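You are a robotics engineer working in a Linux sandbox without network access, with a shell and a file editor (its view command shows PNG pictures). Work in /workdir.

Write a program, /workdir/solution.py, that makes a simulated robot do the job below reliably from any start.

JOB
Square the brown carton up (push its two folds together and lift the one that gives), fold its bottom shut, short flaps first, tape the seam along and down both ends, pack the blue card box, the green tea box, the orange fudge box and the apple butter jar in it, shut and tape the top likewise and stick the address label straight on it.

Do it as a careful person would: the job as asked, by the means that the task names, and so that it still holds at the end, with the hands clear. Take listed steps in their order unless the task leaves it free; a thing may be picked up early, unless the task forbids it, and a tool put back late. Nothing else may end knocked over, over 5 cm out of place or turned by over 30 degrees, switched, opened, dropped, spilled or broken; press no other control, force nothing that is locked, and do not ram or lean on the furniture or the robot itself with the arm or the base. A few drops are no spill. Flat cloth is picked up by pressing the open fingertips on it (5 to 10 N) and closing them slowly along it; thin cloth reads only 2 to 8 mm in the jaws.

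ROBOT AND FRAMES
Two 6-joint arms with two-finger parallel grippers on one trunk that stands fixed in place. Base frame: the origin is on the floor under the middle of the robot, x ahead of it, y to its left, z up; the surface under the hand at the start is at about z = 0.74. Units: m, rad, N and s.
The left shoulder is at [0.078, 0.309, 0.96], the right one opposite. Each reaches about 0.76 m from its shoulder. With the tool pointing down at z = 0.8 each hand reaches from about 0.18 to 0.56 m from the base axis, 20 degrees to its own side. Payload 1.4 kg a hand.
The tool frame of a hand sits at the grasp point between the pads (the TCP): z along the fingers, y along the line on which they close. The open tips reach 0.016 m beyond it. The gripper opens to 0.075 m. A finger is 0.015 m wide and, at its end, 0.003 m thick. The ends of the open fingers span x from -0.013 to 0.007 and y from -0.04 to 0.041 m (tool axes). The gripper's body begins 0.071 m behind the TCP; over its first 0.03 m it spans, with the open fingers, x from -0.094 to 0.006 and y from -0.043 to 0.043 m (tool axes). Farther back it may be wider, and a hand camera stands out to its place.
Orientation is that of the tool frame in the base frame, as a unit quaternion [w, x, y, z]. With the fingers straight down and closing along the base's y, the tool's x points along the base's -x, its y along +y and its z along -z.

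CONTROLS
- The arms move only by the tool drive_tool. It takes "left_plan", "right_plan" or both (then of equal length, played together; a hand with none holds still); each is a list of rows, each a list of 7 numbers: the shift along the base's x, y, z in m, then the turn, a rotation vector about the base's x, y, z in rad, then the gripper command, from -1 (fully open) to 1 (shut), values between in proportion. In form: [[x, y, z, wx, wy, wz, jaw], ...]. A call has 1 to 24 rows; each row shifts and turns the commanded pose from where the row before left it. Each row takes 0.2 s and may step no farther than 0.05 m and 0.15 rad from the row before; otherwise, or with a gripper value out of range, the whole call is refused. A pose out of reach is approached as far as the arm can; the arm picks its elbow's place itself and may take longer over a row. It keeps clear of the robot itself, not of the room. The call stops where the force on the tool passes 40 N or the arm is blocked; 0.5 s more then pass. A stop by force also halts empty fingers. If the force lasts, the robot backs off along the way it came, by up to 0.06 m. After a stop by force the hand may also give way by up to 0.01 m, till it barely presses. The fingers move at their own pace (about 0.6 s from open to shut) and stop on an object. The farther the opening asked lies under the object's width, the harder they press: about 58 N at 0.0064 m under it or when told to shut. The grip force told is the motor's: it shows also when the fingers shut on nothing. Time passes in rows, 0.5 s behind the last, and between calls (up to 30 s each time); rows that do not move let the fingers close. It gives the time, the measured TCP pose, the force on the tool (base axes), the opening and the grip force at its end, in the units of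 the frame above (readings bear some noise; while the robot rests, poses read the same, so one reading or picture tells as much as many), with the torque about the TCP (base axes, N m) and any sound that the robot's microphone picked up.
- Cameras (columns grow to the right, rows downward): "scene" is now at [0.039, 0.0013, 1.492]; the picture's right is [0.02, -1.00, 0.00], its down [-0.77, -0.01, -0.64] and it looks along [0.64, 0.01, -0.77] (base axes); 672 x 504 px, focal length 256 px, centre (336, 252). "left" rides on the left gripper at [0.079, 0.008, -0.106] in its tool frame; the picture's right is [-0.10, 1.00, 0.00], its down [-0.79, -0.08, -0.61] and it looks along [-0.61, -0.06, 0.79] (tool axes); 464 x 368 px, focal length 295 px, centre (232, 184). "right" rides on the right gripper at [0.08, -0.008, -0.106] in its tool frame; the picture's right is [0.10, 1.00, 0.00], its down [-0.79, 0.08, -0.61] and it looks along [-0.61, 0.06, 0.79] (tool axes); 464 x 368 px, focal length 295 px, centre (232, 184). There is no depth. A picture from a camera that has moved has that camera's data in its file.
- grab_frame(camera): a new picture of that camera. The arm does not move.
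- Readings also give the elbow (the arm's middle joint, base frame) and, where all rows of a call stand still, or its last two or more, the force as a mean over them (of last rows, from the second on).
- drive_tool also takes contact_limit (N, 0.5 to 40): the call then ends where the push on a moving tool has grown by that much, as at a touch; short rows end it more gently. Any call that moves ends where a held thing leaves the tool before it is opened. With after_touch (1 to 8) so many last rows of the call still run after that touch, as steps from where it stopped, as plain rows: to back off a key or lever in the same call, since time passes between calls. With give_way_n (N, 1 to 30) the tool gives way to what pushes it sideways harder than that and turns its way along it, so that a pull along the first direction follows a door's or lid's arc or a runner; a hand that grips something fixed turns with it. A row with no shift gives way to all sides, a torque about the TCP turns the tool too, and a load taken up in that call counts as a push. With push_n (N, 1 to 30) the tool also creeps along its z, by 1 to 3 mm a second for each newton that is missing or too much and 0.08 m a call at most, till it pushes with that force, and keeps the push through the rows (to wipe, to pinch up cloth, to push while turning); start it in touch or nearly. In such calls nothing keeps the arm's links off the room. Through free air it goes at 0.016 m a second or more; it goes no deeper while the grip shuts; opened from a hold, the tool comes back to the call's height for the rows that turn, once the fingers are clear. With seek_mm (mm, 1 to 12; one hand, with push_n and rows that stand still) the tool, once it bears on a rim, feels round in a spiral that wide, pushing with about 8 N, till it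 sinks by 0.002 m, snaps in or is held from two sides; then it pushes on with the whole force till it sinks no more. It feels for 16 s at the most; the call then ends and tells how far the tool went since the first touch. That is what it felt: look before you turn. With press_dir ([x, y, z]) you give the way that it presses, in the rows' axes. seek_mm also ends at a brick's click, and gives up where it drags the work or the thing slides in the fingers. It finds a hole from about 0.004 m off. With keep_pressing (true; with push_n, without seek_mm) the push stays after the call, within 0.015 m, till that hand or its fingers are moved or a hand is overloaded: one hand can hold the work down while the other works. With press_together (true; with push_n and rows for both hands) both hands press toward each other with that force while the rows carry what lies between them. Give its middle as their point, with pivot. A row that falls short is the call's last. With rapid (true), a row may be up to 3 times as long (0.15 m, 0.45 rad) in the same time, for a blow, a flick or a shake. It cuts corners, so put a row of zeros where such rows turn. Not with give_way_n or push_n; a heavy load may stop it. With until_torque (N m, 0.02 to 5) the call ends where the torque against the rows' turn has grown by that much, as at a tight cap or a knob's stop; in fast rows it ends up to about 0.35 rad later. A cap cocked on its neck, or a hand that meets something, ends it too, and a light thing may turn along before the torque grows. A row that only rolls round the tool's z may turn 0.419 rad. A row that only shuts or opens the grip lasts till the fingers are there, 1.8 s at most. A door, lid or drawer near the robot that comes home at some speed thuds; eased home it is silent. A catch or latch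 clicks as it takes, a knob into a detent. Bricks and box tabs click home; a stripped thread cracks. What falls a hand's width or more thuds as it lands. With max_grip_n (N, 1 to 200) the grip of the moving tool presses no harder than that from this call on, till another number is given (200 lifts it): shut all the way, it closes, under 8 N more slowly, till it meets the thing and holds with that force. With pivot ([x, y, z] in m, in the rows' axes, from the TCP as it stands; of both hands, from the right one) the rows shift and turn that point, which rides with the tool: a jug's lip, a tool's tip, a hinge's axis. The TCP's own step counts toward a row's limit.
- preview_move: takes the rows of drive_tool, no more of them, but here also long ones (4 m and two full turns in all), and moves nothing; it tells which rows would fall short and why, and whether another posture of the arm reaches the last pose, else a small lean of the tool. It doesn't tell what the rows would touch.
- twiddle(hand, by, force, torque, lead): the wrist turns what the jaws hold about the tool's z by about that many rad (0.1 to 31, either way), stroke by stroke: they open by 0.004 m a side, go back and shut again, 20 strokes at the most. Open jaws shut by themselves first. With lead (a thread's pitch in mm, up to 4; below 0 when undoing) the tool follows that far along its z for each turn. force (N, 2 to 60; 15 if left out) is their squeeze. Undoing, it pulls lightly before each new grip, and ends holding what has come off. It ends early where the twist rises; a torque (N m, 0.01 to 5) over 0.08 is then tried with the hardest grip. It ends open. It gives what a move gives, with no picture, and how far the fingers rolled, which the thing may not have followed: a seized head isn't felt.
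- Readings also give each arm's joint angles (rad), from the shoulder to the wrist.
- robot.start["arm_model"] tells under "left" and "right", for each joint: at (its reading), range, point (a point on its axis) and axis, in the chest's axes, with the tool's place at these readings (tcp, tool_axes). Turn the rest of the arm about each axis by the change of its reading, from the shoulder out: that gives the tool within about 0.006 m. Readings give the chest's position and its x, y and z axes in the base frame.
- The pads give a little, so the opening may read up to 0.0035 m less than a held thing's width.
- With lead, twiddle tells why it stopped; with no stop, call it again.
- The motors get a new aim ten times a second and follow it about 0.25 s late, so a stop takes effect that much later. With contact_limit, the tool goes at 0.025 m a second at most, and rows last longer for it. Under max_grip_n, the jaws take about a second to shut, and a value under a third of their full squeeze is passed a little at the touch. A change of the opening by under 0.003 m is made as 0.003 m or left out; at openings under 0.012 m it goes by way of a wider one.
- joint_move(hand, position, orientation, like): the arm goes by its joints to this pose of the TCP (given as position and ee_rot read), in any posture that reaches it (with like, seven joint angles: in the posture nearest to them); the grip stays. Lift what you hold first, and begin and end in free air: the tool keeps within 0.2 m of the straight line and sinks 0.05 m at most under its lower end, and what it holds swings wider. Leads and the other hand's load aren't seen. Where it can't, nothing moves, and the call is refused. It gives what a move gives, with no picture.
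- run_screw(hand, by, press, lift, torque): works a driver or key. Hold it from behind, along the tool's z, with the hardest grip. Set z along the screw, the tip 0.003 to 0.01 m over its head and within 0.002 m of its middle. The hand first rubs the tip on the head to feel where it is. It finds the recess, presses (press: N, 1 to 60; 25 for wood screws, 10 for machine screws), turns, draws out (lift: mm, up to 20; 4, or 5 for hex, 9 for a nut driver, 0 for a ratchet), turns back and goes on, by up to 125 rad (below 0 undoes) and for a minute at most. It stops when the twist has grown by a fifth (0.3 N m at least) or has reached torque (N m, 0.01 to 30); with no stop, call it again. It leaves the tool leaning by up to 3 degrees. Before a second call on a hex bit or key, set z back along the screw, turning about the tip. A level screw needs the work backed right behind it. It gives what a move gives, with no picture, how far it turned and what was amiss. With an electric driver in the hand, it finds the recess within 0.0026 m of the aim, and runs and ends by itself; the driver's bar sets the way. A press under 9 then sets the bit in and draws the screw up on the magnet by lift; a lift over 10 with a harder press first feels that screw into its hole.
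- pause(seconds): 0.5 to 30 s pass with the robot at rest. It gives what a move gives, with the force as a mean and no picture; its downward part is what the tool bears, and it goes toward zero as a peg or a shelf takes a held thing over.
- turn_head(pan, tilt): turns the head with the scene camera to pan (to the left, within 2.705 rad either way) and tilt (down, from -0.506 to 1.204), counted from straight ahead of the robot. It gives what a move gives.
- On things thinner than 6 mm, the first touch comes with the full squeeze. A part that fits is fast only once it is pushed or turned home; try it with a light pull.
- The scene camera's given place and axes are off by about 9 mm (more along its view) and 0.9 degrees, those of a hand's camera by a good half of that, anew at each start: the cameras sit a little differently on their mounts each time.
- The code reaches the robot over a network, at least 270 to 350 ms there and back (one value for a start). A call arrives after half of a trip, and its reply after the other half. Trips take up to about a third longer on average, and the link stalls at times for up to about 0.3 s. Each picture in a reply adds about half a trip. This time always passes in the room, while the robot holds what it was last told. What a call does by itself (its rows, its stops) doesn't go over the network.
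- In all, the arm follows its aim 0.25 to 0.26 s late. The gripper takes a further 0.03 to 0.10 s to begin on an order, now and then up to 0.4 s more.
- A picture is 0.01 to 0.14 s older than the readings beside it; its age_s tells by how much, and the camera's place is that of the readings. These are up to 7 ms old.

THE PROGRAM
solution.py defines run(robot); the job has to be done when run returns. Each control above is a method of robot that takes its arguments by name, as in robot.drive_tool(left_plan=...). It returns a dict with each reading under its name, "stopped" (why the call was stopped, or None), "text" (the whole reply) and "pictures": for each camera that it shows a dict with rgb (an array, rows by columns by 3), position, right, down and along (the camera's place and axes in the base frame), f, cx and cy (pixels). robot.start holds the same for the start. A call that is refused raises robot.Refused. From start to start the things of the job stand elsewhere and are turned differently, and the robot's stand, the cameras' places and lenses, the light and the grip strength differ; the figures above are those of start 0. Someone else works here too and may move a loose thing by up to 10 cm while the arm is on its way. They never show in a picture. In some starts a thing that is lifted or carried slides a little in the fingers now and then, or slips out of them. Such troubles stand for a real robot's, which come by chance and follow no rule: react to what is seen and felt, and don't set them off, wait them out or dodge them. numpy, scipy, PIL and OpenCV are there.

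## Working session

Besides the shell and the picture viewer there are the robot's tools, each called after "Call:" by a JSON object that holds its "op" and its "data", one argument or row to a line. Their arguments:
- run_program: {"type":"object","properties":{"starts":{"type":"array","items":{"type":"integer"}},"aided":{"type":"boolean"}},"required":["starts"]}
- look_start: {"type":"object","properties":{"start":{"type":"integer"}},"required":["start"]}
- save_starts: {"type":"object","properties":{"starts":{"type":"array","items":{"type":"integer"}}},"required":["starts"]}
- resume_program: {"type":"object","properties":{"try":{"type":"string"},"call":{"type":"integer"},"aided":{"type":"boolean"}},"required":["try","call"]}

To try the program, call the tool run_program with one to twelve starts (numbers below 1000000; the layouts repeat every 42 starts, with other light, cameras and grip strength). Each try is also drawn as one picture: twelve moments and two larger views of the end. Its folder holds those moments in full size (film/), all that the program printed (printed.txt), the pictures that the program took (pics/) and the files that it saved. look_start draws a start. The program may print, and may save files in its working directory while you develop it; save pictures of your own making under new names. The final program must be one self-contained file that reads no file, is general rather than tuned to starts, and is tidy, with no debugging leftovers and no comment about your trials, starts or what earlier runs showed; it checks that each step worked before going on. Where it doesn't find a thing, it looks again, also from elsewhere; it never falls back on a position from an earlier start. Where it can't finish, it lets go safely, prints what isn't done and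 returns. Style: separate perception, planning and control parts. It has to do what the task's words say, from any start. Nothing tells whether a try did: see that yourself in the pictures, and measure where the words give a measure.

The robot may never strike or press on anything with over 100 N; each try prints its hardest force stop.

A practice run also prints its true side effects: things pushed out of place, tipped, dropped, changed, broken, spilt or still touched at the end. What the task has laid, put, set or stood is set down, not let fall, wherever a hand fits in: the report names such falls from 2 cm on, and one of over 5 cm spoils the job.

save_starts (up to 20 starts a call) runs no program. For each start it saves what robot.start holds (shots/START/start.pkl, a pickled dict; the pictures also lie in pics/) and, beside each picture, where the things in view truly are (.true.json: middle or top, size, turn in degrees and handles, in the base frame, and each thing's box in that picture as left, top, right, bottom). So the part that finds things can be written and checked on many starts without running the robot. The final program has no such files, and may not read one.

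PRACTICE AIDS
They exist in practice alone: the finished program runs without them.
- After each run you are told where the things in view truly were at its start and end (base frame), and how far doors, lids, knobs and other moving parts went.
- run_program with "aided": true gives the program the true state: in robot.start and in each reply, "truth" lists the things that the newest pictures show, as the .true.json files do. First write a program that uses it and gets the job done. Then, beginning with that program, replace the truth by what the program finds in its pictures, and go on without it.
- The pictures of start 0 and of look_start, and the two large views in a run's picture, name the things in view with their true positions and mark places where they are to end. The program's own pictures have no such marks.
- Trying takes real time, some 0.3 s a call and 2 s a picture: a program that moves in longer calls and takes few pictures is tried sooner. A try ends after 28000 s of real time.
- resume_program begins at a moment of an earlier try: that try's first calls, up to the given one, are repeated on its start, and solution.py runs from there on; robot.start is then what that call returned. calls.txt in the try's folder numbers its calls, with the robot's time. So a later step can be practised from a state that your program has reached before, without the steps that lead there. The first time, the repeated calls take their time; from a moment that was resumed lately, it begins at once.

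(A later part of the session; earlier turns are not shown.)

```bash
cd /workdir && python trc.py 100 72 686 711 r | cut -c1-60; grep -n "def true_carton" -A22 src/hook.py; cat > t_pics.py <<'E'
"""t_pics.py RUN START n.. : crops round the carton of the logged pictures nearest to the calls"""
import core as c, dv, numpy as np, cv2, sys
from core import *
for s,L in dv.logs(sys.argv[1],sys.argv[2]): pass
ims=[]
for n in map(int,sys.argv[3:]):
    e=min(L,key=lambda e:abs(e['n']-n)); v,S=dv.view_of(e); im=e['pic']['rgb']
    if e['camera']=='scene':
        u,w=v.project(S.carton.frame.at(0,0,.08)).astype(int); im=cv2.resize(np.pad(im,((99,99),(99,99),(0,0)))[w+99-70:w+99+70,u+99-88:u+99+88],(464,368),interpolation=cv2.INTER_CUBIC)
    im=im.copy(); cv2.putText(im,str(e['n']),(5,20),0,.7,(255,255,0),2); ims.append(im)
dv.mont(ims,min(3,len(ims)))
E
python t_pics.py 100 72 552 593 638 640 708 742
```

```text
686 r 8,-60,30 z36,32,-87 g0 F0,-1,3  
687 r 8,-55,22 z33,30,-89 g0 F1,-3,3  
688 r 7,-50,15 z31,29,-90 g0 F-4,2,3  
689 r 7,-49,8 z29,27,-91 g0 F0,0,4  
690 r 7,-49,-3 z27,25,-92 g0 F-4,1,3  
691 r 7,-50,-14 z24,23,-94 g0 F-4,4,2  
692 r 7,-52,-19 z22,21,-94 g0 F-1,3,3  
693 r 7,-52,-19 z20,21,-95 g0 F-5,4,6  
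694 r 7,-53,-21 z19,20,-96 g0 F-5,6,8  
695 r 7,-54,-22 z16,20,-96 g0 F-8,9,12  
696 r 6,-55,-24 z14,19,-97 g0 F-10,11,18  
697 r 6,-56,-24 z14,19,-97 g0 F-9,13,20  
698 r 6,-58,-24 z13,20,-96 g0 F-9,16,20  
699 r 6,-57,-24 z13,21,-96 g0 F-2,11,23  
700 r 6,-57,-24 z13,21,-96 g0 F-6,13,22  
701 r 6,-57,-24 z13,21,-96 g0 F-3,12,23  
702 r 6,-58,-24 z13,21,-96 g0 F-4,11,22  
703 r 7,-52,-18 z14,23,-96 g0 F-4,4,1  
704 r 8,-64,37 z32,27,-90 g0 F-5,2,-2  
705 r -283,-247,237 z41,-44,-79 g0 F-1,2,-1  
706 r -583,-125,191 z-30,-52,-79 g0 F1,1,-3  
707 pic
708 r -289,-159,118 z38,-53,-75 g75 F0,-3,2  
709 r -150,75,72 z70,0,-71 g75 F0,0,1  
710 pic
711 r -130,75,34 z70,0,-70 g75 F-1,0,0  
33:def true_carton(T,like):
34-    sides=['back','right','front','left'] if like.tail_shut else ['front','right','back','left']; lead,tail=('top','bottom') if like.tail_shut else ('bottom','top')
35-    now=lambda k:T.get('brown carton '+k,{}).get('now'); ch={}
36-    if now('left wall') is not None: sh=now('left wall')
37-    elif now('back wall') is not None: sh=180-now('back wall')
38-    elif now('right wall') is not None: sh=now('right wall')
39-    else: sh=like.shear if not like.tail_shut else 90
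40-    ch['shear']=180-sh if like.tail_shut else sh
41-    for k,s in zip(('near','right','far','left'),sides):
42-        if now(f'{s} {lead} flap') is not None: ch[k]=now(f'{s} {lead} flap')
43-    best=None
44-    for standing in(False,True):
45-        c=replace(like,standing=standing,**ch); o=replace(c,x=0,y=0,yaw=0); P=o.panels(); A=[];B=[]
46-        for i,s in enumerate(sides):
47-            hinge=P[4+i,:2].mean(0); wall=P[i]; ax=wall[3]-wall[0]; ax=ax/length(ax); top=wall[2:].mean(0)
48-            for k,p in((f'{s} {lead} flap',hinge),(f'{s} {tail} flap',top-ax*(.101-.004*(i%2))),(f'{s} wall',top-ax*.0505)):
49-                t=T.get('brown carton '+k)
50-                if t: A.append(p); B.append(t['pivot'] if 'flap' in k else t['centre'])
51-        w=P[sides.index('front')]; ax=(w[3]-w[0])/length(w[3]-w[0]); mid=w[2:].mean(0)-ax*.0505; u=(w[1]-w[0])/length(w[1]-w[0]); I=T.get('brown carton inside')
52-        if 'brown carton' in T: A.append(mid); B.append(T['brown carton']['centre'])
53-        if len(A)<4 and I:
54-            p=mid+.0817*np.cross(ax,u)+.045*ax*(-1 if like.tail_shut else 1); yaw=like.yaw+wrapped(I['yaw']+90-like.yaw,180)
55-            for k in(-.1,.1): A.append(p+V(0,k,0)); B.append(I['top']+Rz(yaw)@V(0,k,0))
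```

View /workdir/v/a.png

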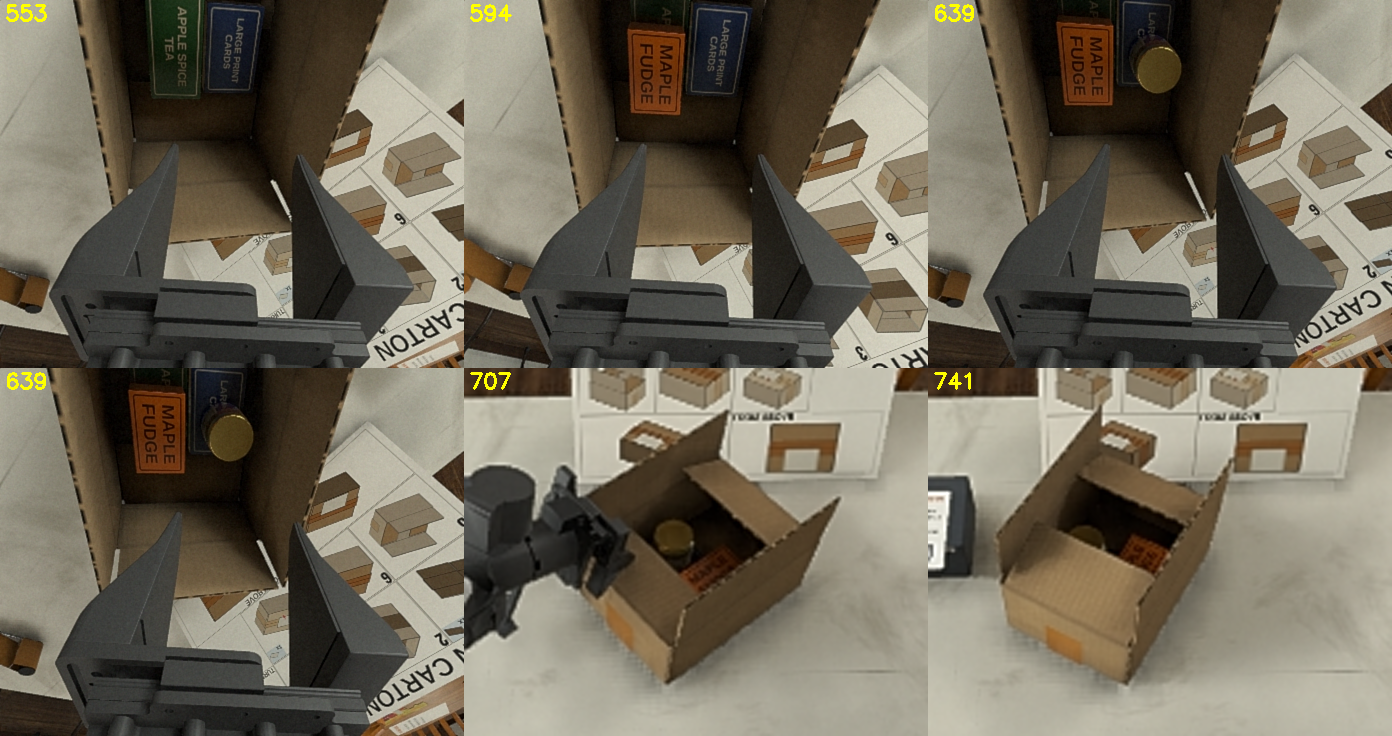

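```bash
cd /workdir && cat > t_goods.py <<'E'
"""t_goods.py RUN.. : where the goods truly lie in the carton at the start of the top fold (x', y', z, yaw, tilt)"""
import core as c, dv, numpy as np, sys
from core import *
for run in sys.argv[1:]:
  for s,L in dv.logs(run):
    o={}
    for e in L:
        if 'state' not in e or not e['note'].startswith(('pack','fold the top')): continue
        c.ROBOT=None; S=c.loads(e['state'])['scene']; t,r=true_carton(e['T'],S.carton)
        if not t or r>.006 or S.carton.right>0: continue
        for g in GOODS:
            T=e['T'].get(g.name)
            if T and length((p:=t.frame.local(V(*T['centre'])))[:2])<.1 and p[2]<.1: o[g.name[:3]]='%d,%d,%d'%tuple(p*1000)+(' y%d'%wrapped(T['yaw']-t.yaw-90,180) if not g.round else '')+(' t%d'%T['tilt'] if T['tilt']>3 else '')
    if o: print(run,s,*[f'{k} {v} |' for k,v in o.items()])
E
OMP_NUM_THREADS=1 timeout 550 python t_goods.py 095 100
```

```text
095 42 blu 32,9,17 y0 | gre -29,12,26 y1 | ora -35,14,60 y0 | app 33,10,51 |
095 44 blu 29,10,17 y0 | gre -28,8,26 y0 | ora -34,8,60 y0 | app 34,11,51 |
095 51 blu 35,4,17 y0 | gre -27,4,26 y0 | ora -34,7,60 y0 | app 39,6,51 |
095 52 blu 43,8,17 y0 | gre -28,11,26 y0 | ora -33,6,60 y0 | app 34,9,51 |
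095 53 blu 28,8,17 y0 | gre -29,5,26 y0 | ora -34,12,60 y0 | app 36,6,51 |
095 56 blu 35,8,17 y0 | gre -26,5,26 y3 | ora -31,4,60 y1 | app 39,8,51 |
100 67 blu 33,0,17 y0 | gre -26,9,26 y0 | ora -34,6,60 y0 | app 35,2,51 |
100 70 blu 32,2,17 y0 | gre -28,2,26 y0 | ora -33,11,60 y0 | app 35,5,51 |
100 71 blu 33,4,17 y0 | gre -27,11,26 y0 | ora -31,8,60 y1 | app 37,9,51 |
100 72 blu 32,10,17 y1 | gre -28,14,26 y0 | ora -31,0,60 y0 | app 39,0,51 |
100 74 blu 40,13,17 y3 | gre -26,12,26 y0 | ora -29,12,60 y0 | app 41,14,51 |
```

```bash
cd /workdir && cat > /tmp/ed3.py <<'E'
from ed import *
between('60',"# The goods go into two stacks","def plan_labelling",'''# The goods go into two stacks, which leave room for the right short flap to be bent inward. For each: how far
# beyond the seam its middle is, how far it juts out to the left of the hand, how that leans, and what it lies on.
STOWAGE = {'blue card box': (0.04, 0, 20, None), 'green tea box': (-0.032, 0.012, 0, None),
           'orange fudge box': (-0.032, 0.016, 0, 'green tea box'), 'apple butter jar': (0.042, 0, 16, 'blue card box')}


def packing_grasp(good, spin):
    grasp = good_grasp(good, spin, 0, deepest=0.014)
    return Frame(grasp.at(-STOWAGE[good.name][1], 0, 0), grasp.axes)


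def plan_stowing(good, carton, room):
    """The right hand, which fits the carton only lengthwise, enters at the middle and goes over to a wall."""
    across, jut, lean, under = STOWAGE[good.name]
    floor = 0.008 + sum(below.size[2] for below in GOODS if below.name == under) + good.size[1] / 2 * sind(lean)
    over = Carton.WALL + Carton.FLAP + 0.025 - floor
    more, = choices((0, 6, 12, 18))

    def phase(gap, shares, rises):
        leans = lean * np.interp(rises, (0.07, over), (1, 0.4)) + more * ramp(rises, 0.03, over)
        frames = carton.frame.child(vectors(across * shares, 0.012 + jut, floor + rises), Ry(-leans) @ Rz(-90))
        return room, grasping(RIGHT, frames, packing_grasp(good, 0), gap, 0)
    return choose((more / 12) ** 2, phase(0, V(0.3, 0.4, 1, 1), V(over, 0.07, 0.03, 0)),
                  phase(good.size[1] + 0.01, V(1, 1, 0.4, 0.3) - V(0, 0.01, 0, 0) * lean, V(0, 0.025, 0.07, over)))


def plan_packing(good, carton, room):
    """Take a good from the table and stow it."""
    spin, = choices(range(0, 360, 30) if good.round else (0, 180))
    grasp, outside = packing_grasp(good, spin), room.holding(*carton.boxes())
    plan = choose(0 * spin, (outside, grasping(RIGHT, good.frame, grasp, min(OPEN, good.size[1] + 0.024), 0.07, 0)),
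                  (outside, grasping(RIGHT, good.frame, grasp, 0, 0.07)))
    return with_held(plan + plan_stowing(good, carton, room), good)


''')
sub('60',"0.012 + jut","0.01 + jut")
sub('60',"""phase((-wall - 0.035, 0.03, 0, 0, 0), (-wall - 0.03, -0.05, 0, 0, 0), (-wall - 0.008, -0.053, 0, 0, 0)),
                  phase(*[(-wall, -0.053, 0, 1.5, 0)] * 2),
                  phase((-wall, -0.053, 0, 6, 0), (-wall, -0.011, 0, 6, 0)),
                  phase((-wall - 0.004, -0.008, 0, 0, 0),""","""phase((-wall - 0.035, 0.03, 0, 0, 0), (-wall - 0.03, -0.048, 0, 0, 0), (-wall - 0.008, -0.05, 0, 0, 0)),
                  phase(*[(-wall, -0.05, 0, 1.5, 0)] * 2),
                  phase((-wall, -0.05, 0, 5.4, 0), (-wall, -0.008, 0, 5.4, 0)),
                  phase((-wall - 0.004, -0.006, 0, 0, 0),""")
sub('80',"""        return {'find the things': self.survey,""","""        return {'check the arms against the camera': self.calibrate,
                'find the things': self.survey,""")
sub('80',"""    def survey(self):
        self.park()
        self.eye.calibrate()
""","""    def calibrate(self):
        self.park()
        self.eye.calibrate()

    def survey(self):
""")
sub('80',"""        lower, leave = paths or self.carried[arm][1:]
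""","""        thing, *back = self.carried[arm]
        lower, leave = paths or back
""")
sub('80',"""        driver.follow(lower.shifted(0.004 * UP), step=0.012, every=4, steer=[arm], guard=0.03)
""","""        driver.follow(lower.shifted(0.004 * UP), step=0.012, every=4, steer=[arm], guard=0.03 * isinstance(thing, Good))
        driver.settle(arm, within=0.012)        # this presses a gun flat that has tipped in the jaws
""")
sub('80',"driver.follow(overbend, step=0.014, every=1, steer=[RIGHT])","driver.follow(overbend, step=0.014, every=1, steer=[RIGHT], guard=0.035)")
between('80',"    def roll_tape(self, plan):","    # ---- Packing and labelling",'''    def roll(self, path, **options):
        steering = {'press' if path.pushes.any() else 'steer': [RIGHT]}
        self.driver.follow(path, step=0.007, every=2, **steering, **options)

    def roll_wall(self, path, **options):
        """Lest the carton slide, the left hand bears down harder and takes up half of the push."""
        driver, hold = self.driver, self.driver.key[LEFT]
        driver.follow(replace(hold, pushes=downward(24) - path.pushes[0] / 2))
        driver.heard.clear()
        self.roll(path, **options)
        driver.relax(RIGHT)
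        driver.follow(hold)

    def begin_strip(self, start, touch, wall):
        """Roll up the right wall till the tape is heard to stick; it rips off the roll as it does.

        Tell how far off its path the roller has met the wall, and how far the carton has slid since.
        """
        driver, inward, rips = self.driver, self.scene.carton.frame.axes[:, 1], 0
        for harder, enough in ((1, 2), (1.25, 2), (1.5, 1)):
            driver.follow(start, step=0.012, every=3, steer=[RIGHT])
            driver.follow(touch, every=1, press=[RIGHT])
            felt = driver.felt(RIGHT)
            self.roll_wall(replace(wall, pushes=harder * wall.pushes).shifted(felt))
            slid = max(0, (driver.where(RIGHT, wall.spot) - wall.points[-1] - felt) @ inward - 0.005) * inward
            rips += driver.heard['rip'] - driver.heard['snap']
            if rips >= enough or length(slid) > 0.01:
                break
        self.wall_taped |= rips > 0
        return felt, slid

    def roll_tape(self, plan):
        """Lay one strip. The roller feels for the first wall and the top, since the gun is long and the wrist soft."""
        driver = self.driver
        approach, touch, wall, corner, first, second, over, down, leave, press = plan
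        driver.follow(approach, step=0.012, every=3, steer=[RIGHT])
        self.eye.confirm(self.scene.carton)
        felt, slid = self.begin_strip(approach[-1:], touch, wall)
        felt, press = felt + slid, press.shifted(slid)
        self.scene.carton = replace(self.scene.carton, x=self.scene.carton.x + slid[0], y=self.scene.carton.y + slid[1])
        self.roll(corner.shifted(felt))
        self.roll(first.shifted(felt), guard=0.035)
        self.sprung = {}
        driver.relax(LEFT)
        self.back_off(LEFT)
        self.go(press)
        driver.follow(press, step=0.008)
        self.roll(second.shifted(felt), guard=0.035)
        felt = felt + driver.felt(RIGHT)
        self.roll(over.shifted(felt))
        self.roll_wall(down.shifted(felt), until='snap')
        driver.follow(leave.shifted(slid), step=0.015)
        driver.relax(LEFT)
        driver.follow(press[:1])

''')
between('80',"    def lay_label(self, carton):","        driver.follow(lay, step",'''    def lay_label(self, carton):
        driver, scene = self.driver, self.scene
        feeder = scene.feeder = self.eye.thing(scene.feeder)
        loaded = top_light(self.eye.latest, feeder)
        if loaded < 0.6:
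            raise Setback('the label is not to be seen')
        take, draw, lay, leave, dab = plan_labelling(feeder, carton, self.room(feeder, carton))
        self.go(take)
        self.eye.confirm(feeder)
        self.eye.confirm(carton)
        driver.follow(take[:2])
        driver.settle(LEFT)
        driver.follow(take[2:], step=0.008, every=2, steer=[LEFT], guard=0.015)
        driver.grip(LEFT, 0, self.LABEL_GRIP)
        driver.follow(draw, step=0.01)
        self.go(lay)
        if top_light(self.eye.view(), feeder) > 0.85 * loaded:
            raise Setback('the label has stayed on the feeder')
''')
between('40',"def is_loaded(view, feeder):","def find_label",'''def top_light(view, feeder):
    """How light the feeder's top is: white with the label, grey without. Nought if it is not seen."""
    top = feeder.frame.box((-0.05, -0.03, Feeder.HEIGHT), (0.025, 0.03, Feeder.HEIGHT)).corners()
    seen = view.mask([top]) & ~view.hidden
    return np.percentile(view.light[seen], 70) if seen.sum() > 30 else 0


''')
E
PYTHONPATH=/workdir python /tmp/ed3.py && grep -n "PACKING_DEPTH\|is_loaded" src/*.py; python build.py e_job.py ORACLE=False TRIES=4; cat > t_load.py <<'E'
import core as c, dv, numpy as np, sys
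from core import *
for run in ('095','100'):
  for s,L in dv.logs(run):
    o=[]
    for e in L:
        if 'state' in e and e['camera']=='scene' and e['note'].startswith(('stick','make')):
            v,S=dv.view_of(e); o.append('%.2f'%top_light(v,S.feeder))
            if e['note'].startswith('make') and len(o)>1: o.pop()
    print(s,*o,end=' | ')
E
OMP_NUM_THREADS=1 timeout 550 python t_load.py; cat src/65_places.py
```

```text
42 1.16 | 44 1.25 1.20 1.20 1.23 0.37 0.35 0.36 | 46 1.19 | 47 1.26 | 49 1.19 | 50 1.23 | 51 1.18 | 52 1.25 | 53 1.25 1.24 1.24 1.41 0.40 0.36 0.36 | 54 1.21 | 56 1.23 | 57 1.24 | 66 1.19 | 67 0.98 0.97 0.95 0.99 0.75 0.97 0.97 0.97 0.97 0.97 0.97 0.97 0.96 0.97 0.98 0.97 0.99 0.97 0.97 | 68 1.15 | 69 1.28 | 70 1.28 1.22 1.23 1.38 0.38 0.35 0.37 | 71 1.14 1.13 1.13 1.24 0.39 0.36 0.38 | 72 1.23 | 73 1.16 | 74 1.18 1.17 1.17 1.25 0.37 0.35 0.36 | 75 1.28 | 76 | 77 1.24 | # ======================================================================================
# Planning: where each step is done
# ======================================================================================

SHUT = dict(near=90.0, right=90.0, far=90.0, left=90.0)


def stage(table):
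    """A ball (x, y, z, radius) round the place where the left hand passes goods to the right."""
    return np.array([(max(0.33, table.x + 0.06), 0.075, TABLE_Z, 0.085)])


def around(thing, xs, ys, yaws, scales=(0.05, 0.05, 15)):
    """Other places for a thing, each with a cost that grows with its distance."""
    return [(np.sum((V(x - thing.x, y - thing.y, yaw - thing.yaw) / scales) ** 2),
             replace(thing, x=x, y=y, yaw=yaw)) for x in xs for y in ys for yaw in yaws]


def resting(table, points, least):
    if table.inset(points).min() < least:
        raise Setback('the place is too near the table\'s edge')


def in_the_way(thing, needed, margin=0.02):
    """Whether a thing comes near any of some balls (x, y, z, radius)."""
    return min((box.distance(needed[:, :3]) - needed[:, 3]).min() for box in thing.boxes()) < margin


def plan_sealing(carton, table, room):
    """Closing and taping the upper end of the standing carton."""
    resting(table, carton.panels()[:4].reshape(-1, 3), -0.005)
    plan = plan_steadying(carton, carton, room)
    short = plan_short_flaps(carton, room, plan.paths[2][-1:])
    return (plan + short + plan_near_flap(carton, room, short.paths[2])
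            + plan_long_flaps(replace(carton, near=SPRUNG), room, short.paths[2]) + plan_taping(carton, GUN_GRASP, room))


@dataclass
class Places:
    """The carton as it is to lie or stand for each stage, and the space needed till it first stands, and later."""
    flat: Carton
    upturned: Carton
    lying: Carton
    upright: Carton
    opening: np.ndarray
    sealing: np.ndarray

    @property
    def needed(self):
        return np.vstack([self.opening, self.sealing])


def choose_places(scene):
    """Places for all stages, as if the goods and the gun were out of the way."""
    table, start = scene.table, scene.carton
    loose = [start, scene.gun, *scene.goods.values()]
    room = scene.room(*loose)
    xs, ys = np.arange(0.345, 0.53, 0.015), np.arange(-0.25, -0.02, 0.02)

    def squaring(flat):
        resting(table, flat.frame.at(V(-0.146, -0.111), V(0, -0.29), 0), 0.012)
        plan = sweep(room, flat.points()) + plan_squaring(flat, room)
        plan += plan_raising(replace(flat, x=flat.x + NUDGE + 0.004, shear=90), upturned, room)
        return plan if flat is start else plan + plan_drag(start, flat, room)

    def turning(tube):
        resting(table, tube.frame.at(-0.131, V(-0.112, 0.112), 0), 0.008)
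        return plan_tumble(replace(upturned, **SHUT), tube, room) + plan_raising(tube, upright, room)

    def at_bottom(carton):
        later = plan_tumble(replace(carton, **SHUT), Carton(0.48, -0.12, 5), Room([], []))
        return plan_sealing(carton, table, room) + Plan(cost=later.cost)

    def at_top(carton):
        later = (plan_stowing(GOODS[1], carton, room)
                 + plan_labelling(scene.feeder, replace(carton, **SHUT), scene.room(scene.feeder, *loose)))
        return plan_sealing(carton, table, room) + Plan(cost=later.cost)

    work = Carton(0.43, -0.12, 38, standing=True, shear=90)
    upturned, bottom = cheapest(around(work, xs, ys, (34, 38, 42), (0.05, 0.05, 10)), at_bottom, 25)
    upright, top = cheapest(around(replace(work, x=0.45, tail_shut=True), xs, ys, (34, 38, 42), (0.06, 0.06, 10)), at_top, 25)
    lying, turn = cheapest(around(Carton(0.46, -0.13, 10, shear=90, tail_shut=True), xs, ys, (-10, 0, 10, 20),
                                  (0.08, 0.08, 30)), turning, 15)
    options = around(replace(start, x=0.45, y=-0.14, yaw=0), np.arange(0.395, 0.53, 0.01), np.arange(-0.29, -0.02, 0.02),
                     range(-20, 16, 5), (0.1, 0.1, 25))
    options = [(cost + (max(flat.y - table.y - 0.14, 0) / 0.04) ** 2, flat) for cost, flat in [(-1.5, start)] + options]
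    flat, square = cheapest(options, squaring, 30)
    needed = [balls[balls[:, 2] - balls[:, 3] < TABLE_Z + 0.09] for balls in (square.swept(), (bottom + turn + top).swept())]
    return Places(flat, upturned, lying, upright, *needed)


def plan_gun_parking(scene, needed, carton=None):
    """The nearest place for the gun that is out of the way, and from which it can be taken up to tape a given carton."""
    gun, room = scene.gun, scene.room(scene.gun)

    def parking(target):
        resting(scene.table, target.frame.place(np.array([NIL, Gun.ROLL, Gun.CENTRE])), 0.04)
        if in_the_way(target, needed):
            raise Setback('there is no place for the tape gun')
        lifting = plan_gun_lift(target, scene.room(gun, scene.carton).holding(*carton.boxes())).cost if carton else 0
        return Plan(cost=lifting) + (Plan() if target is gun else plan_gun_slide(gun, target, room))
    options = around(gun, np.arange(0.4, 0.7, 0.025), np.arange(-0.71, -0.4, 0.025), range(0, 71, 10), (0.15, 0.15, 60))
    return cheapest([(-2, gun)] + options, parking)[0]


def plan_gun_clearing(scene, places):
    """A place for the gun that leaves the carton room to open and, if it can be, needs no second move."""
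    if not in_the_way(scene.gun, places.opening):
        return scene.gun
    with suppress(Setback):
        return plan_gun_parking(scene, places.needed, places.upturned)
    return plan_gun_parking(scene, places.opening)


def plan_gun_return(gun, home, room):
    """The place nearest to where the gun first lay to which it can be slid back."""
    steps = np.arange(-0.1, 0.101, 0.0125)
    options = [(cost + (turn / 24) ** 2, place.recentred(home.yaw)) for turn in range(-24, 25, 8)
               for cost, place in around(replace(home, yaw=home.yaw + turn), home.x + steps, home.y + steps, [home.yaw + turn])]
    return cheapest(options, lambda target: plan_gun_slide(gun, target, room), 1)[0]


def plan_fetching(good, scene, carton):
    """The move of a good to the stage when the carton stands open for it. The other goods can make way."""
    room = scene.room(scene.carton, scene.gun, *scene.goods.values()).holding(*carton.boxes())
    options = around(good, *stage(scene.table).T[:2], good.yaw + good.turns(30), (np.inf, np.inf, 120))
    return cheapest(options, lambda target: by_either_hand(lambda arm: plan_move(arm, good, target, room)), 1)[1]


def plan_clearing(good, scene, needed, carton):
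    """The nearest place for a good that is out of the way and from which it can be fetched, and the move there."""
    room = scene.room(good)

    def clearing(target, margin):
        resting(scene.table, target.points(), margin / 3)
        if room.space(target.points()).min() < margin + 0.005 or in_the_way(target, needed, margin):
            raise Setback(f'there is no place for the {good.name}')
        return (by_either_hand(lambda arm: plan_move(arm, good, target, room))
                + Plan(cost=plan_fetching(target, scene, carton).cost / 2))
    options = around(good, np.arange(0.23, 0.68, 0.02), np.arange(-0.02, 0.46, 0.02), good.yaw + good.turns(45), (0.2, 0.2, 120))
    with suppress(Setback):
        return cheapest(options, lambda target: clearing(target, 0.03), 6)
    return cheapest(options, lambda target: clearing(target, 0.015), 12)


def plan_passing(good, scene):
    """A place from which the right hand can pack a good, and the move there."""
    room = scene.room(good)

    def passing(target):
        resting(scene.table, target.points(), 0)
        if room.space(target.points()).min() < 0.025:
            raise Setback(f'there is no place for the {good.name}')
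        onward = Plan(cost=plan_packing(target, scene.carton, scene.room(good, scene.carton)).cost)
        return by_either_hand(lambda arm: plan_move(arm, good, target, room)) + onward
    yaws = good.yaw + good.turns(30)
    return cheapest(around(replace(good, x=0.32, y=0.09), np.arange(0.24, 0.44, 0.018), np.arange(-0.02, 0.2, 0.02),
                           yaws, (0.08, 0.06, 150)), passing, 12)
```

```bash
cd /workdir && cat > t_tmp.py <<'E'
import core as c, dv, numpy as np, sys,cv2
from core import *
for s,L in dv.logs('100',67): pass
ims=[]
for e in [e for e in L if 'state' in e and e['camera']=='scene' and e['note'].startswith('stick')][:6]:
    v,S=dv.view_of(e); im=dv.overlay(v,e['pic']['rgb'],[(S.feeder,(0,255,255))],z=2)[200:620,350:850].copy(); cv2.putText(im,'%d %.2f'%(e['n'],top_light(v,S.feeder)),(5,20),0,.7,(255,255,0),2); ims.append(im)
    t=e['T'].get('address label'); print(e['n'],t and (np.int32(V(*t['centre'])*1000),t['tilt']),e['left_finger_gap'])
dv.mont(ims,3)
E
OMP_NUM_THREADS=1 python t_tmp.py
```

```text
857 (array([466, 241, 815], dtype=int32), 0) 0.0
858 (array([466, 241, 815], dtype=int32), 0) 0.0
861 (array([466, 241, 815], dtype=int32), 0) 0.0258
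870 (array([433, -96, 928], dtype=int32), 38) 0.0003
876 (array([ 94, 614, 994], dtype=int32), 93) 0.0003
877 (array([ 94, 614, 994], dtype=int32), 93) 0.0003
```

View /workdir/v/a.png

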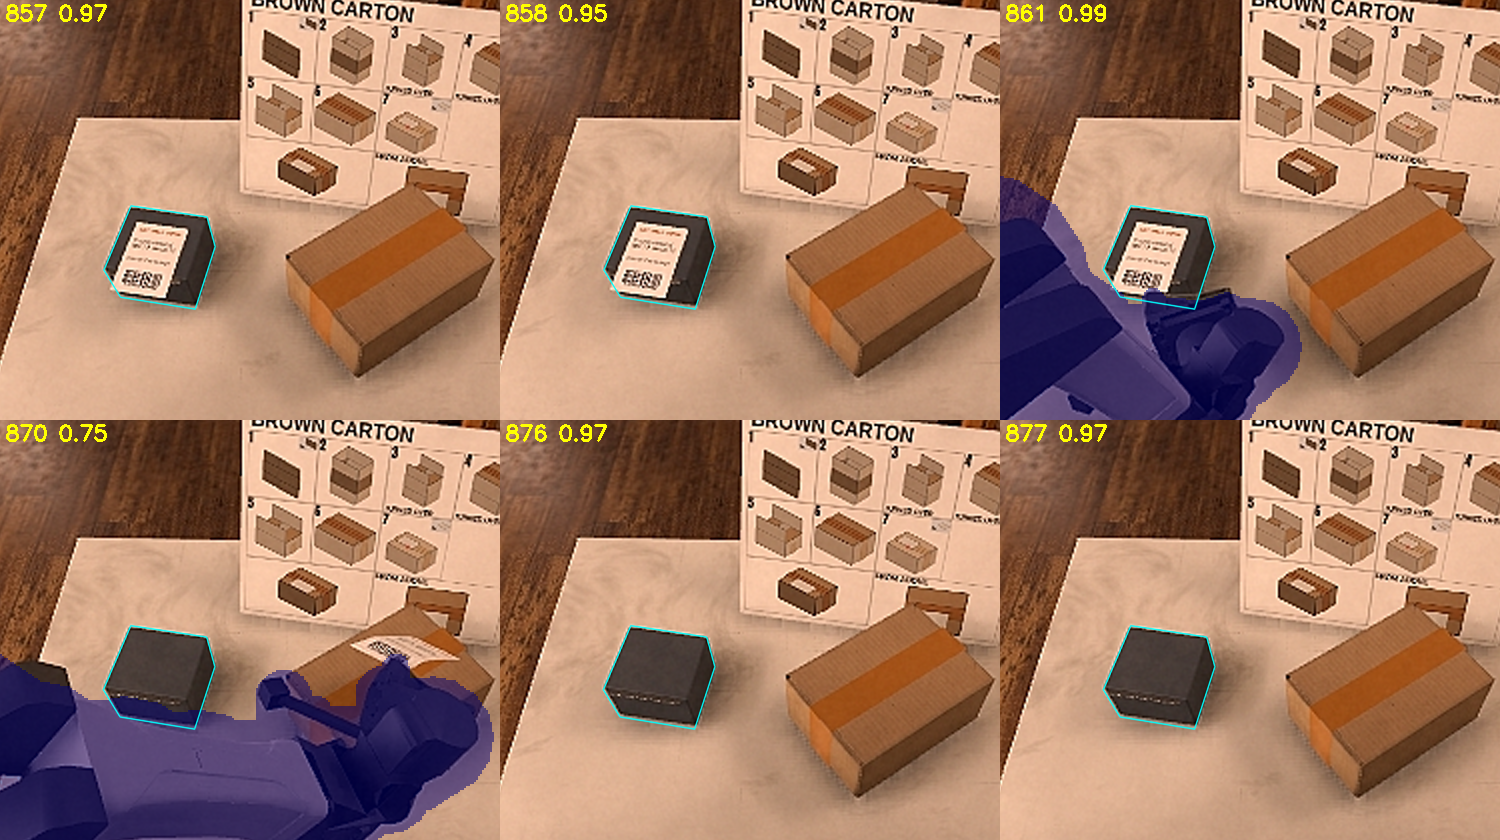

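```bash
cd /workdir && cat > /tmp/ed4.py <<'E'
from ed import *
between('40',"        sample = sample if len(sample) > 500","        self.light = self.tone","""        self.tone = rgb / white_of(sample if len(sample) > 500 else rgb.reshape(-1, 3))
""")
sub('40',"""@dataclass
class Camera(Frame):""",'''def white_of(colours):
    """The colour of the table among some colours: the brighter of the pale ones, allowing for burnt-out channels."""
    bright = colours[colours.mean(1) >= 0.5 * np.percentile(colours.mean(1), 97)]
    strength = (bright.max(1) + 2) / (bright.min(1) + 2)
    pale = bright[strength <= 1.25 * np.percentile(strength, 5)]
    unburnt = pale[pale.max(1) <= max(248, np.percentile(pale.max(1), 5))]
    level, hue = (np.median(part[part.mean(1) >= np.median(part.mean(1))], 0) + 0.1 for part in (pale, unburnt))
    return hue * (level / hue).max()


@dataclass
class Camera(Frame):''')
E
PYTHONPATH=/workdir python /tmp/ed4.py; python build.py e_job.py ORACLE=False TRIES=4; cat > t_white.py <<'E'
import core as c, dv, numpy as np, sys,cv2
from core import *
def old(sample):
    pale = sample[sample.max(1) < 1.4 * sample.min(1) + 2]; pale = pale if len(pale) > 100 else sample
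    return np.median(pale[pale.mean(1) >= np.percentile(pale.mean(1), 50)], 0)
for run in ('095','098','100'):
  for s,L in dv.logs(run):
    W={}
    for e in L:
        rgb=np.float32(e['pic']['rgb']); v=View(Camera.of(e['pic']),rgb); sample=rgb[v.mask([BASE.box((0.3,-0.6,TABLE_Z),(0.6,0.35,TABLE_Z)).corners()])]; sample=sample if len(sample)>500 else rgb.reshape(-1,3)
        W.setdefault(e['camera'],[]).append((*old(sample),*white_of(sample)))
    o=[]
    for k,w in W.items():
        w=np.array(w); d=np.abs(np.log(w[:,:3]/w[:,3:])).max(1); hue=np.log(w[:,3]/w[:,5]); 
        if d.max()>.04 or np.ptp(hue)>.12: o.append('%s n%d/%d max%.2f hue %.2f..%.2f lvl %d..%d'%(k,(d>.04).sum(),len(d),d.max(),hue.min(),hue.max(),w[:,4].min(),w[:,4].max()))
    if o: print(s,*o,sep=' | ')
E
OMP_NUM_THREADS=1 timeout 550 python t_white.py
```

```text
42 | scene n7/95 max0.10 hue 0.16..0.24 lvl 191..235 | right n3/8 max0.06 hue 0.12..0.15 lvl 185..246
44 | scene n5/80 max0.11 hue 0.05..0.09 lvl 160..192
46 | scene n4/66 max0.11 hue 0.18..0.22 lvl 142..176
47 | scene n6/74 max0.25 hue 0.04..0.16 lvl 168..233
49 | scene n3/42 max0.05 hue 0.11..0.14 lvl 203..216 | left n1/1 max0.04 hue 0.08..0.08 lvl 184..184
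50 | scene n8/46 max0.13 hue 0.01..0.13 lvl 166..214
51 | scene n7/99 max0.15 hue 0.08..0.19 lvl 171..199 | right n5/11 max0.24 hue 0.03..0.09 lvl 143..208 | left n2/3 max0.07 hue 0.18..0.19 lvl 196..211
52 | scene n6/101 max0.14 hue 0.21..0.26 lvl 143..168 | left n1/8 max0.05 hue 0.24..0.27 lvl 139..183 | right n6/9 max0.10 hue 0.19..0.23 lvl 154..182
53 | scene n16/93 max0.11 hue -0.07..0.06 lvl 125..180 | right n3/9 max0.17 hue 0.09..0.13 lvl 160..203
54 | scene n6/65 max0.21 hue 0.21..0.25 lvl 152..196
56 | scene n6/88 max0.12 hue 0.22..0.25 lvl 160..194 | right n2/8 max0.09 hue 0.09..0.14 lvl 142..188
57 | scene n9/50 max0.23 hue 0.19..0.22 lvl 155..196 | left n1/2 max0.04 hue 0.18..0.19 lvl 141..154
45 | scene n4/21 max0.11 hue 0.04..0.16 lvl 191..231
49 | scene n3/42 max0.11 hue 0.12..0.15 lvl 191..215
50 | scene n8/47 max0.13 hue 0.01..0.13 lvl 164..216
55 | scene n2/64 max0.05 hue 0.12..0.22 lvl 180..213
58 | scene n8/58 max0.13 hue 0.14..0.21 lvl 145..183
59 | scene n6/60 max0.12 hue 0.08..0.15 lvl 164..187
60 | scene n8/18 max0.16 hue 0.03..0.13 lvl 160..207
61 | scene n4/41 max0.12 hue 0.16..0.20 lvl 172..191 | left n1/1 max0.13 hue 0.16..0.16 lvl 252..252
62 | scene n5/78 max0.14 hue 0.10..0.16 lvl 163..198 | left n1/7 max0.16 hue 0.12..0.61 lvl 79..149 | right n1/8 max0.05 hue 0.16..0.21 lvl 160..209
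63 | scene n7/53 max0.18 hue 0.17..0.21 lvl 173..208
64 | scene n3/42 max0.15 hue 0.18..0.22 lvl 162..182
65 | scene n7/110 max0.10 hue 0.13..0.25 lvl 133..195 | left n5/6 max0.08 hue 0.21..0.23 lvl 192..210 | right n4/12 max0.69 hue 0.23..0.37 lvl 108..177
66 | scene n10/57 max0.42 hue 0.09..0.29 lvl 175..290 | left n1/1 max0.15 hue 0.23..0.23 lvl 174..174
67 | scene n102/102 max1.08 hue 0.43..0.45 lvl 147..174 | right n6/11 max0.27 hue 0.12..0.18 lvl 139..228 | left n1/3 max0.05 hue 0.17..0.18 lvl 174..189
68 | scene n8/72 max0.14 hue 0.13..0.15 lvl 180..218
69 | scene n20/81 max0.27 hue 0.01..0.13 lvl 162..220
70 | scene n12/91 max0.12 hue 0.08..0.11 lvl 155..186 | left n1/4 max0.06 hue 0.07..0.11 lvl 129..154 | right n5/8 max0.31 hue 0.03..0.07 lvl 160..193
71 | scene n8/92 max0.10 hue 0.11..0.14 lvl 198..255 | left n2/4 max0.06 hue 0.15..0.16 lvl 167..194 | right n4/9 max0.26 hue 0.11..0.15 lvl 155..243
72 | scene n9/80 max0.10 hue 0.10..0.13 lvl 165..200 | left n2/5 max0.50 hue 0.09..0.11 lvl 155..195 | right n1/8 max0.13 hue 0.09..0.14 lvl 145..195
73 | scene n11/55 max0.23 hue 0.12..0.20 lvl 150..187
74 | scene n5/93 max0.13 hue 0.18..0.22 lvl 158..185 | left n1/6 max0.05 hue 0.19..0.22 lvl 152..186 | right n2/8 max0.08 hue 0.23..0.29 lvl 147..214
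75 | scene n8/63 max0.35 hue 0.14..0.28 lvl 137..201
76 | scene n86/86 max0.20 hue 0.16..0.21 lvl 255..296
77 | scene n4/63 max0.20 hue 0.07..0.18 lvl 162..210
```

```bash
cd /workdir && cat > t_tmp.py <<'E'
import core as c, dv, numpy as np, sys,cv2
from core import *
np.set_printoptions(precision=2)
for st in (66,69,71,75,76):
  for s,L in dv.logs('100',st):
    es=[e for e in L if e['camera']=='scene' and np.allclose(e['pic']['along'],L[0]['pic']['along'],atol=.01)]; ref=np.float32(es[0]['pic']['rgb'])+1
    r=np.array([np.median(((np.float32(e['pic']['rgb'])+1)/ref)[5:120,:].reshape(-1,3),0) for e in es]); print(s,len(es),r.min(0),r.max(0))
E
OMP_NUM_THREADS=1 python t_tmp.py
```

```text
66 51 [0.97 0.96 0.96] [1. 1. 1.]
69 81 [1. 1. 1.] [1.01 1.   1.  ]
71 92 [0.98 0.97 0.97] [1. 1. 1.]
75 63 [0.99 0.98 0.99] [1. 1. 1.]
76 78 [1. 1. 1.] [1. 1. 1.]
```

```bash
cd /workdir && cat > /tmp/ed5.py <<'E'
from ed import *
between('40',"def white_of(colours):","@dataclass\nclass Camera","")
between('40',"class View(Camera):","        self.light = self.tone",'''def table_colour(camera, rgb):
    """The brighter of the pale colours where the table is sure to be, allowing for burnt-out channels."""
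    rows, columns = np.mgrid[:rgb.shape[0]:2, :rgb.shape[1]:2]
    central = (np.abs(camera.ground(np.dstack([columns, rows]))[..., :2] - (0.45, -0.125)) < (0.15, 0.475)).all(-1)
    colours = np.float32(rgb[::2, ::2][central | (central.sum() < 120)])
    bright = colours[colours.mean(1) >= 0.5 * np.percentile(colours.mean(1), 97)]
    strength = (bright.max(1) + 2) / (bright.min(1) + 2)
    pale = bright[strength <= 1.25 * np.percentile(strength, 5)]
    unburnt = pale[pale.max(1) <= max(248, np.percentile(pale.max(1), 5))]
    level, hue = (np.median(part[part.mean(1) >= np.median(part.mean(1))], 0) + 0.1 for part in (pale, unburnt))
    return hue * (level / hue).max()


class View(Camera):
    """One picture, with its camera and with its colours told relative to the table's."""

    def __init__(self, camera, rgb, white):
        super().__init__(camera.origin, camera.axes, camera.focal, camera.centre)
        self.shape = rgb.shape[:2]
        self.hidden = np.zeros(self.shape, bool)
        self.tone = np.float32(rgb / white)
''')
sub('75',"        self.doubted = {}\n","        self.doubted = {}\n        self.whites = {'scene': [], 'left': [], 'right': []}\n")
sub('75',"""    def view(self, head=HEAD[0]):""","""    def balanced(self, name, camera, picture):
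        \"\"\"A view whose colours go by the table's in all pictures of the named camera so far.\"\"\"
        rgb = np.asarray(picture['rgb'])
        self.whites[name].append(table_colour(camera, rgb))
        return View(camera, rgb, np.median(self.whites[name], 0))

    def view(self, head=HEAD[0]):""")
sub('75',"View(self.calibration.camera(self.mount), picture['rgb'])","self.balanced('scene', self.calibration.camera(self.mount), picture)")
sub('75',"""        view = View(replace(camera, origin=true.place(read.local(camera.origin)),
                            axes=true.axes @ read.axes.T @ camera.axes), picture['rgb'])
""","""        camera = replace(camera, origin=true.place(read.local(camera.origin)), axes=true.axes @ read.axes.T @ camera.axes)
        view = self.balanced(arm.name, camera, picture)
""")
sub('dv.py',"        yield int(d.split","""        import core as c; W={}
        for e in L: w=W.setdefault(e['camera'],[]); w.append(c.table_colour(c.Camera.of(e['pic']),e['pic']['rgb']) if len(w)<12 else w[len(w)%12]); e['white']=np.median(w,0)
        yield int(d.split""")
sub('dv.py',"v=c.View(C.camera(cam),e['pic']['rgb'])","v=c.View(C.camera(cam),e['pic']['rgb'],e['white'])")
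sub('dv.py',"@cam.axes),e['pic']['rgb'])","@cam.axes),e['pic']['rgb'],e['white'])")
sub('t_survey.py',"v=View(Camera.of(p),p['rgb'])","v=View(Camera.of(p),p['rgb'],table_colour(Camera.of(p),p['rgb']))")
E
PYTHONPATH=/workdir python /tmp/ed5.py; python build.py e_job.py ORACLE=False TRIES=4; OMP_NUM_THREADS=1 timeout 550 python t_load.py; echo; OMP_NUM_THREADS=1 timeout 400 python t_survey.py 2>&1 | grep -v "Warn\|NO TABLE"
```

```text
42 1.16 | 44 1.26 1.26 1.26 1.25 0.37 0.37 0.37 | 46 1.19 | 47 1.26 | 49 1.20 | 50 1.23 | 51 1.17 | 52 1.24 | 53 1.26 1.25 1.26 1.28 0.36 0.36 0.36 | 54 1.22 | 56 1.26 | 57 1.26 | 66 1.21 | 67 1.26 1.26 1.26 1.26 0.38 0.37 0.37 0.36 0.37 0.37 0.37 0.36 0.37 0.37 0.37 0.37 0.37 0.35 0.37 | 68 1.15 | 69 1.32 | 70 1.30 1.30 1.29 1.30 0.38 0.37 0.37 | 71 1.16 1.16 1.15 1.16 0.37 0.37 0.37 | 72 1.25 | 73 1.14 | 74 1.19 1.19 1.19 1.19 0.35 0.35 0.35 | 75 1.30 | 76 | 77 1.25 | 
29 | NO LEAFLET
45 | orange fudge box 16,22,-85
233 | NO LEAFLET
265 | NO LEAFLET
label feeder 81 median 0.50 0:0.23 268:0.24 14:0.26 38:0.32 262:0.32 245:0.35
tape gun 1 median 0.82 34:0.82
blue card box 100 median 0.73 254:0.58 3:0.59 244:0.59 264:0.61 279:0.61 24:0.62
green tea box 91 median 0.82 9:0.70 216:0.72 279:0.74 263:0.75 254:0.75 24:0.76
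orange fudge box 81 median 0.66 30:0.50 272:0.52 223:0.55 216:0.55 0:0.55 279:0.55
apple butter jar 90 median 0.67 223:0.52 216:0.53 263:0.55 228:0.56 11:0.56 234:0.58
```

```bash
cd /workdir && cat > t_tmp.py <<'E'
from t_survey import *
res={n:R for n,_,R in pickle.load(open('/tmp/survey.pkl','rb'))}; ims=[]
for n,t in ((45,GOODS[2]),(0,Feeder(0,0,0)),(268,Feeder(0,0,0)),(14,Feeder(0,0,0))):
    v,rgb,T=load(n); tt=true_thing(T,t); g=find_thing(v,t,lambda p:length((p-tt.frame.origin)[:2])<.1); u,w=(v.project(tt.frame.origin)*5).astype(int)
    print(n,diff(g,tt),Fit(v,2*likeness(v,t)-1,[g]).quality(g))
    ims+=[dv.overlay(v,rgb,[(g,(0,255,255))],z=5)[w-180:w+120,u-150:u+150],cv2.resize(np.uint8(np.dstack([likeness(v,t)*255]*3)),None,fx=5,fy=5)[w-180:w+120,u-150:u+150]]
dv.mont(ims[::2]+ims[1::2],4)
o=[]
for run in ('095','098','100'):
  for s,L in dv.logs(run):
    e=[e for e in L if e['camera']=='scene' and 'state' in e and np.abs(dv.joints(e,RIGHT)-Arm.PARKED).max()<.15 and np.abs(dv.joints(e,LEFT)-Arm.PARKED).max()<.15][1]
    v,S=dv.view_of(e); q=[]
    for t in (Feeder(0,0,0),Gun(0,0,0),*GOODS):
        tt=true_thing(e['T'],t); g=find_thing(v,t,lambda p:length((p-tt.frame.origin)[:2])<.1 if tt else p[1]<-.3 and p[0]<.7); a=Fit(v,2*likeness(v,t)-1,[g]).quality(g) if g else (0,0); q.append(a[0]-2*a[1])
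    o.append(q)
np.set_printoptions(precision=2); print(np.percentile(o,[0,10,50],axis=0))
E
OMP_NUM_THREADS=1 timeout 500 python t_tmp.py
```

```text
45 16,22,-85 (0.27363920992104274, 0.12596378387815063)
0 1,-2,1 (0.22592052531434664, 0.0)
268 9,-9,1 (0.23619058266397522, 0.0)
14 13,15,-1 (0.26229871386627424, 0.0)
[[0.25 0.   0.59 0.7  0.52 0.53]
 [0.31 0.   0.63 0.78 0.58 0.59]
 [0.49 0.79 0.71 0.82 0.66 0.65]]
```

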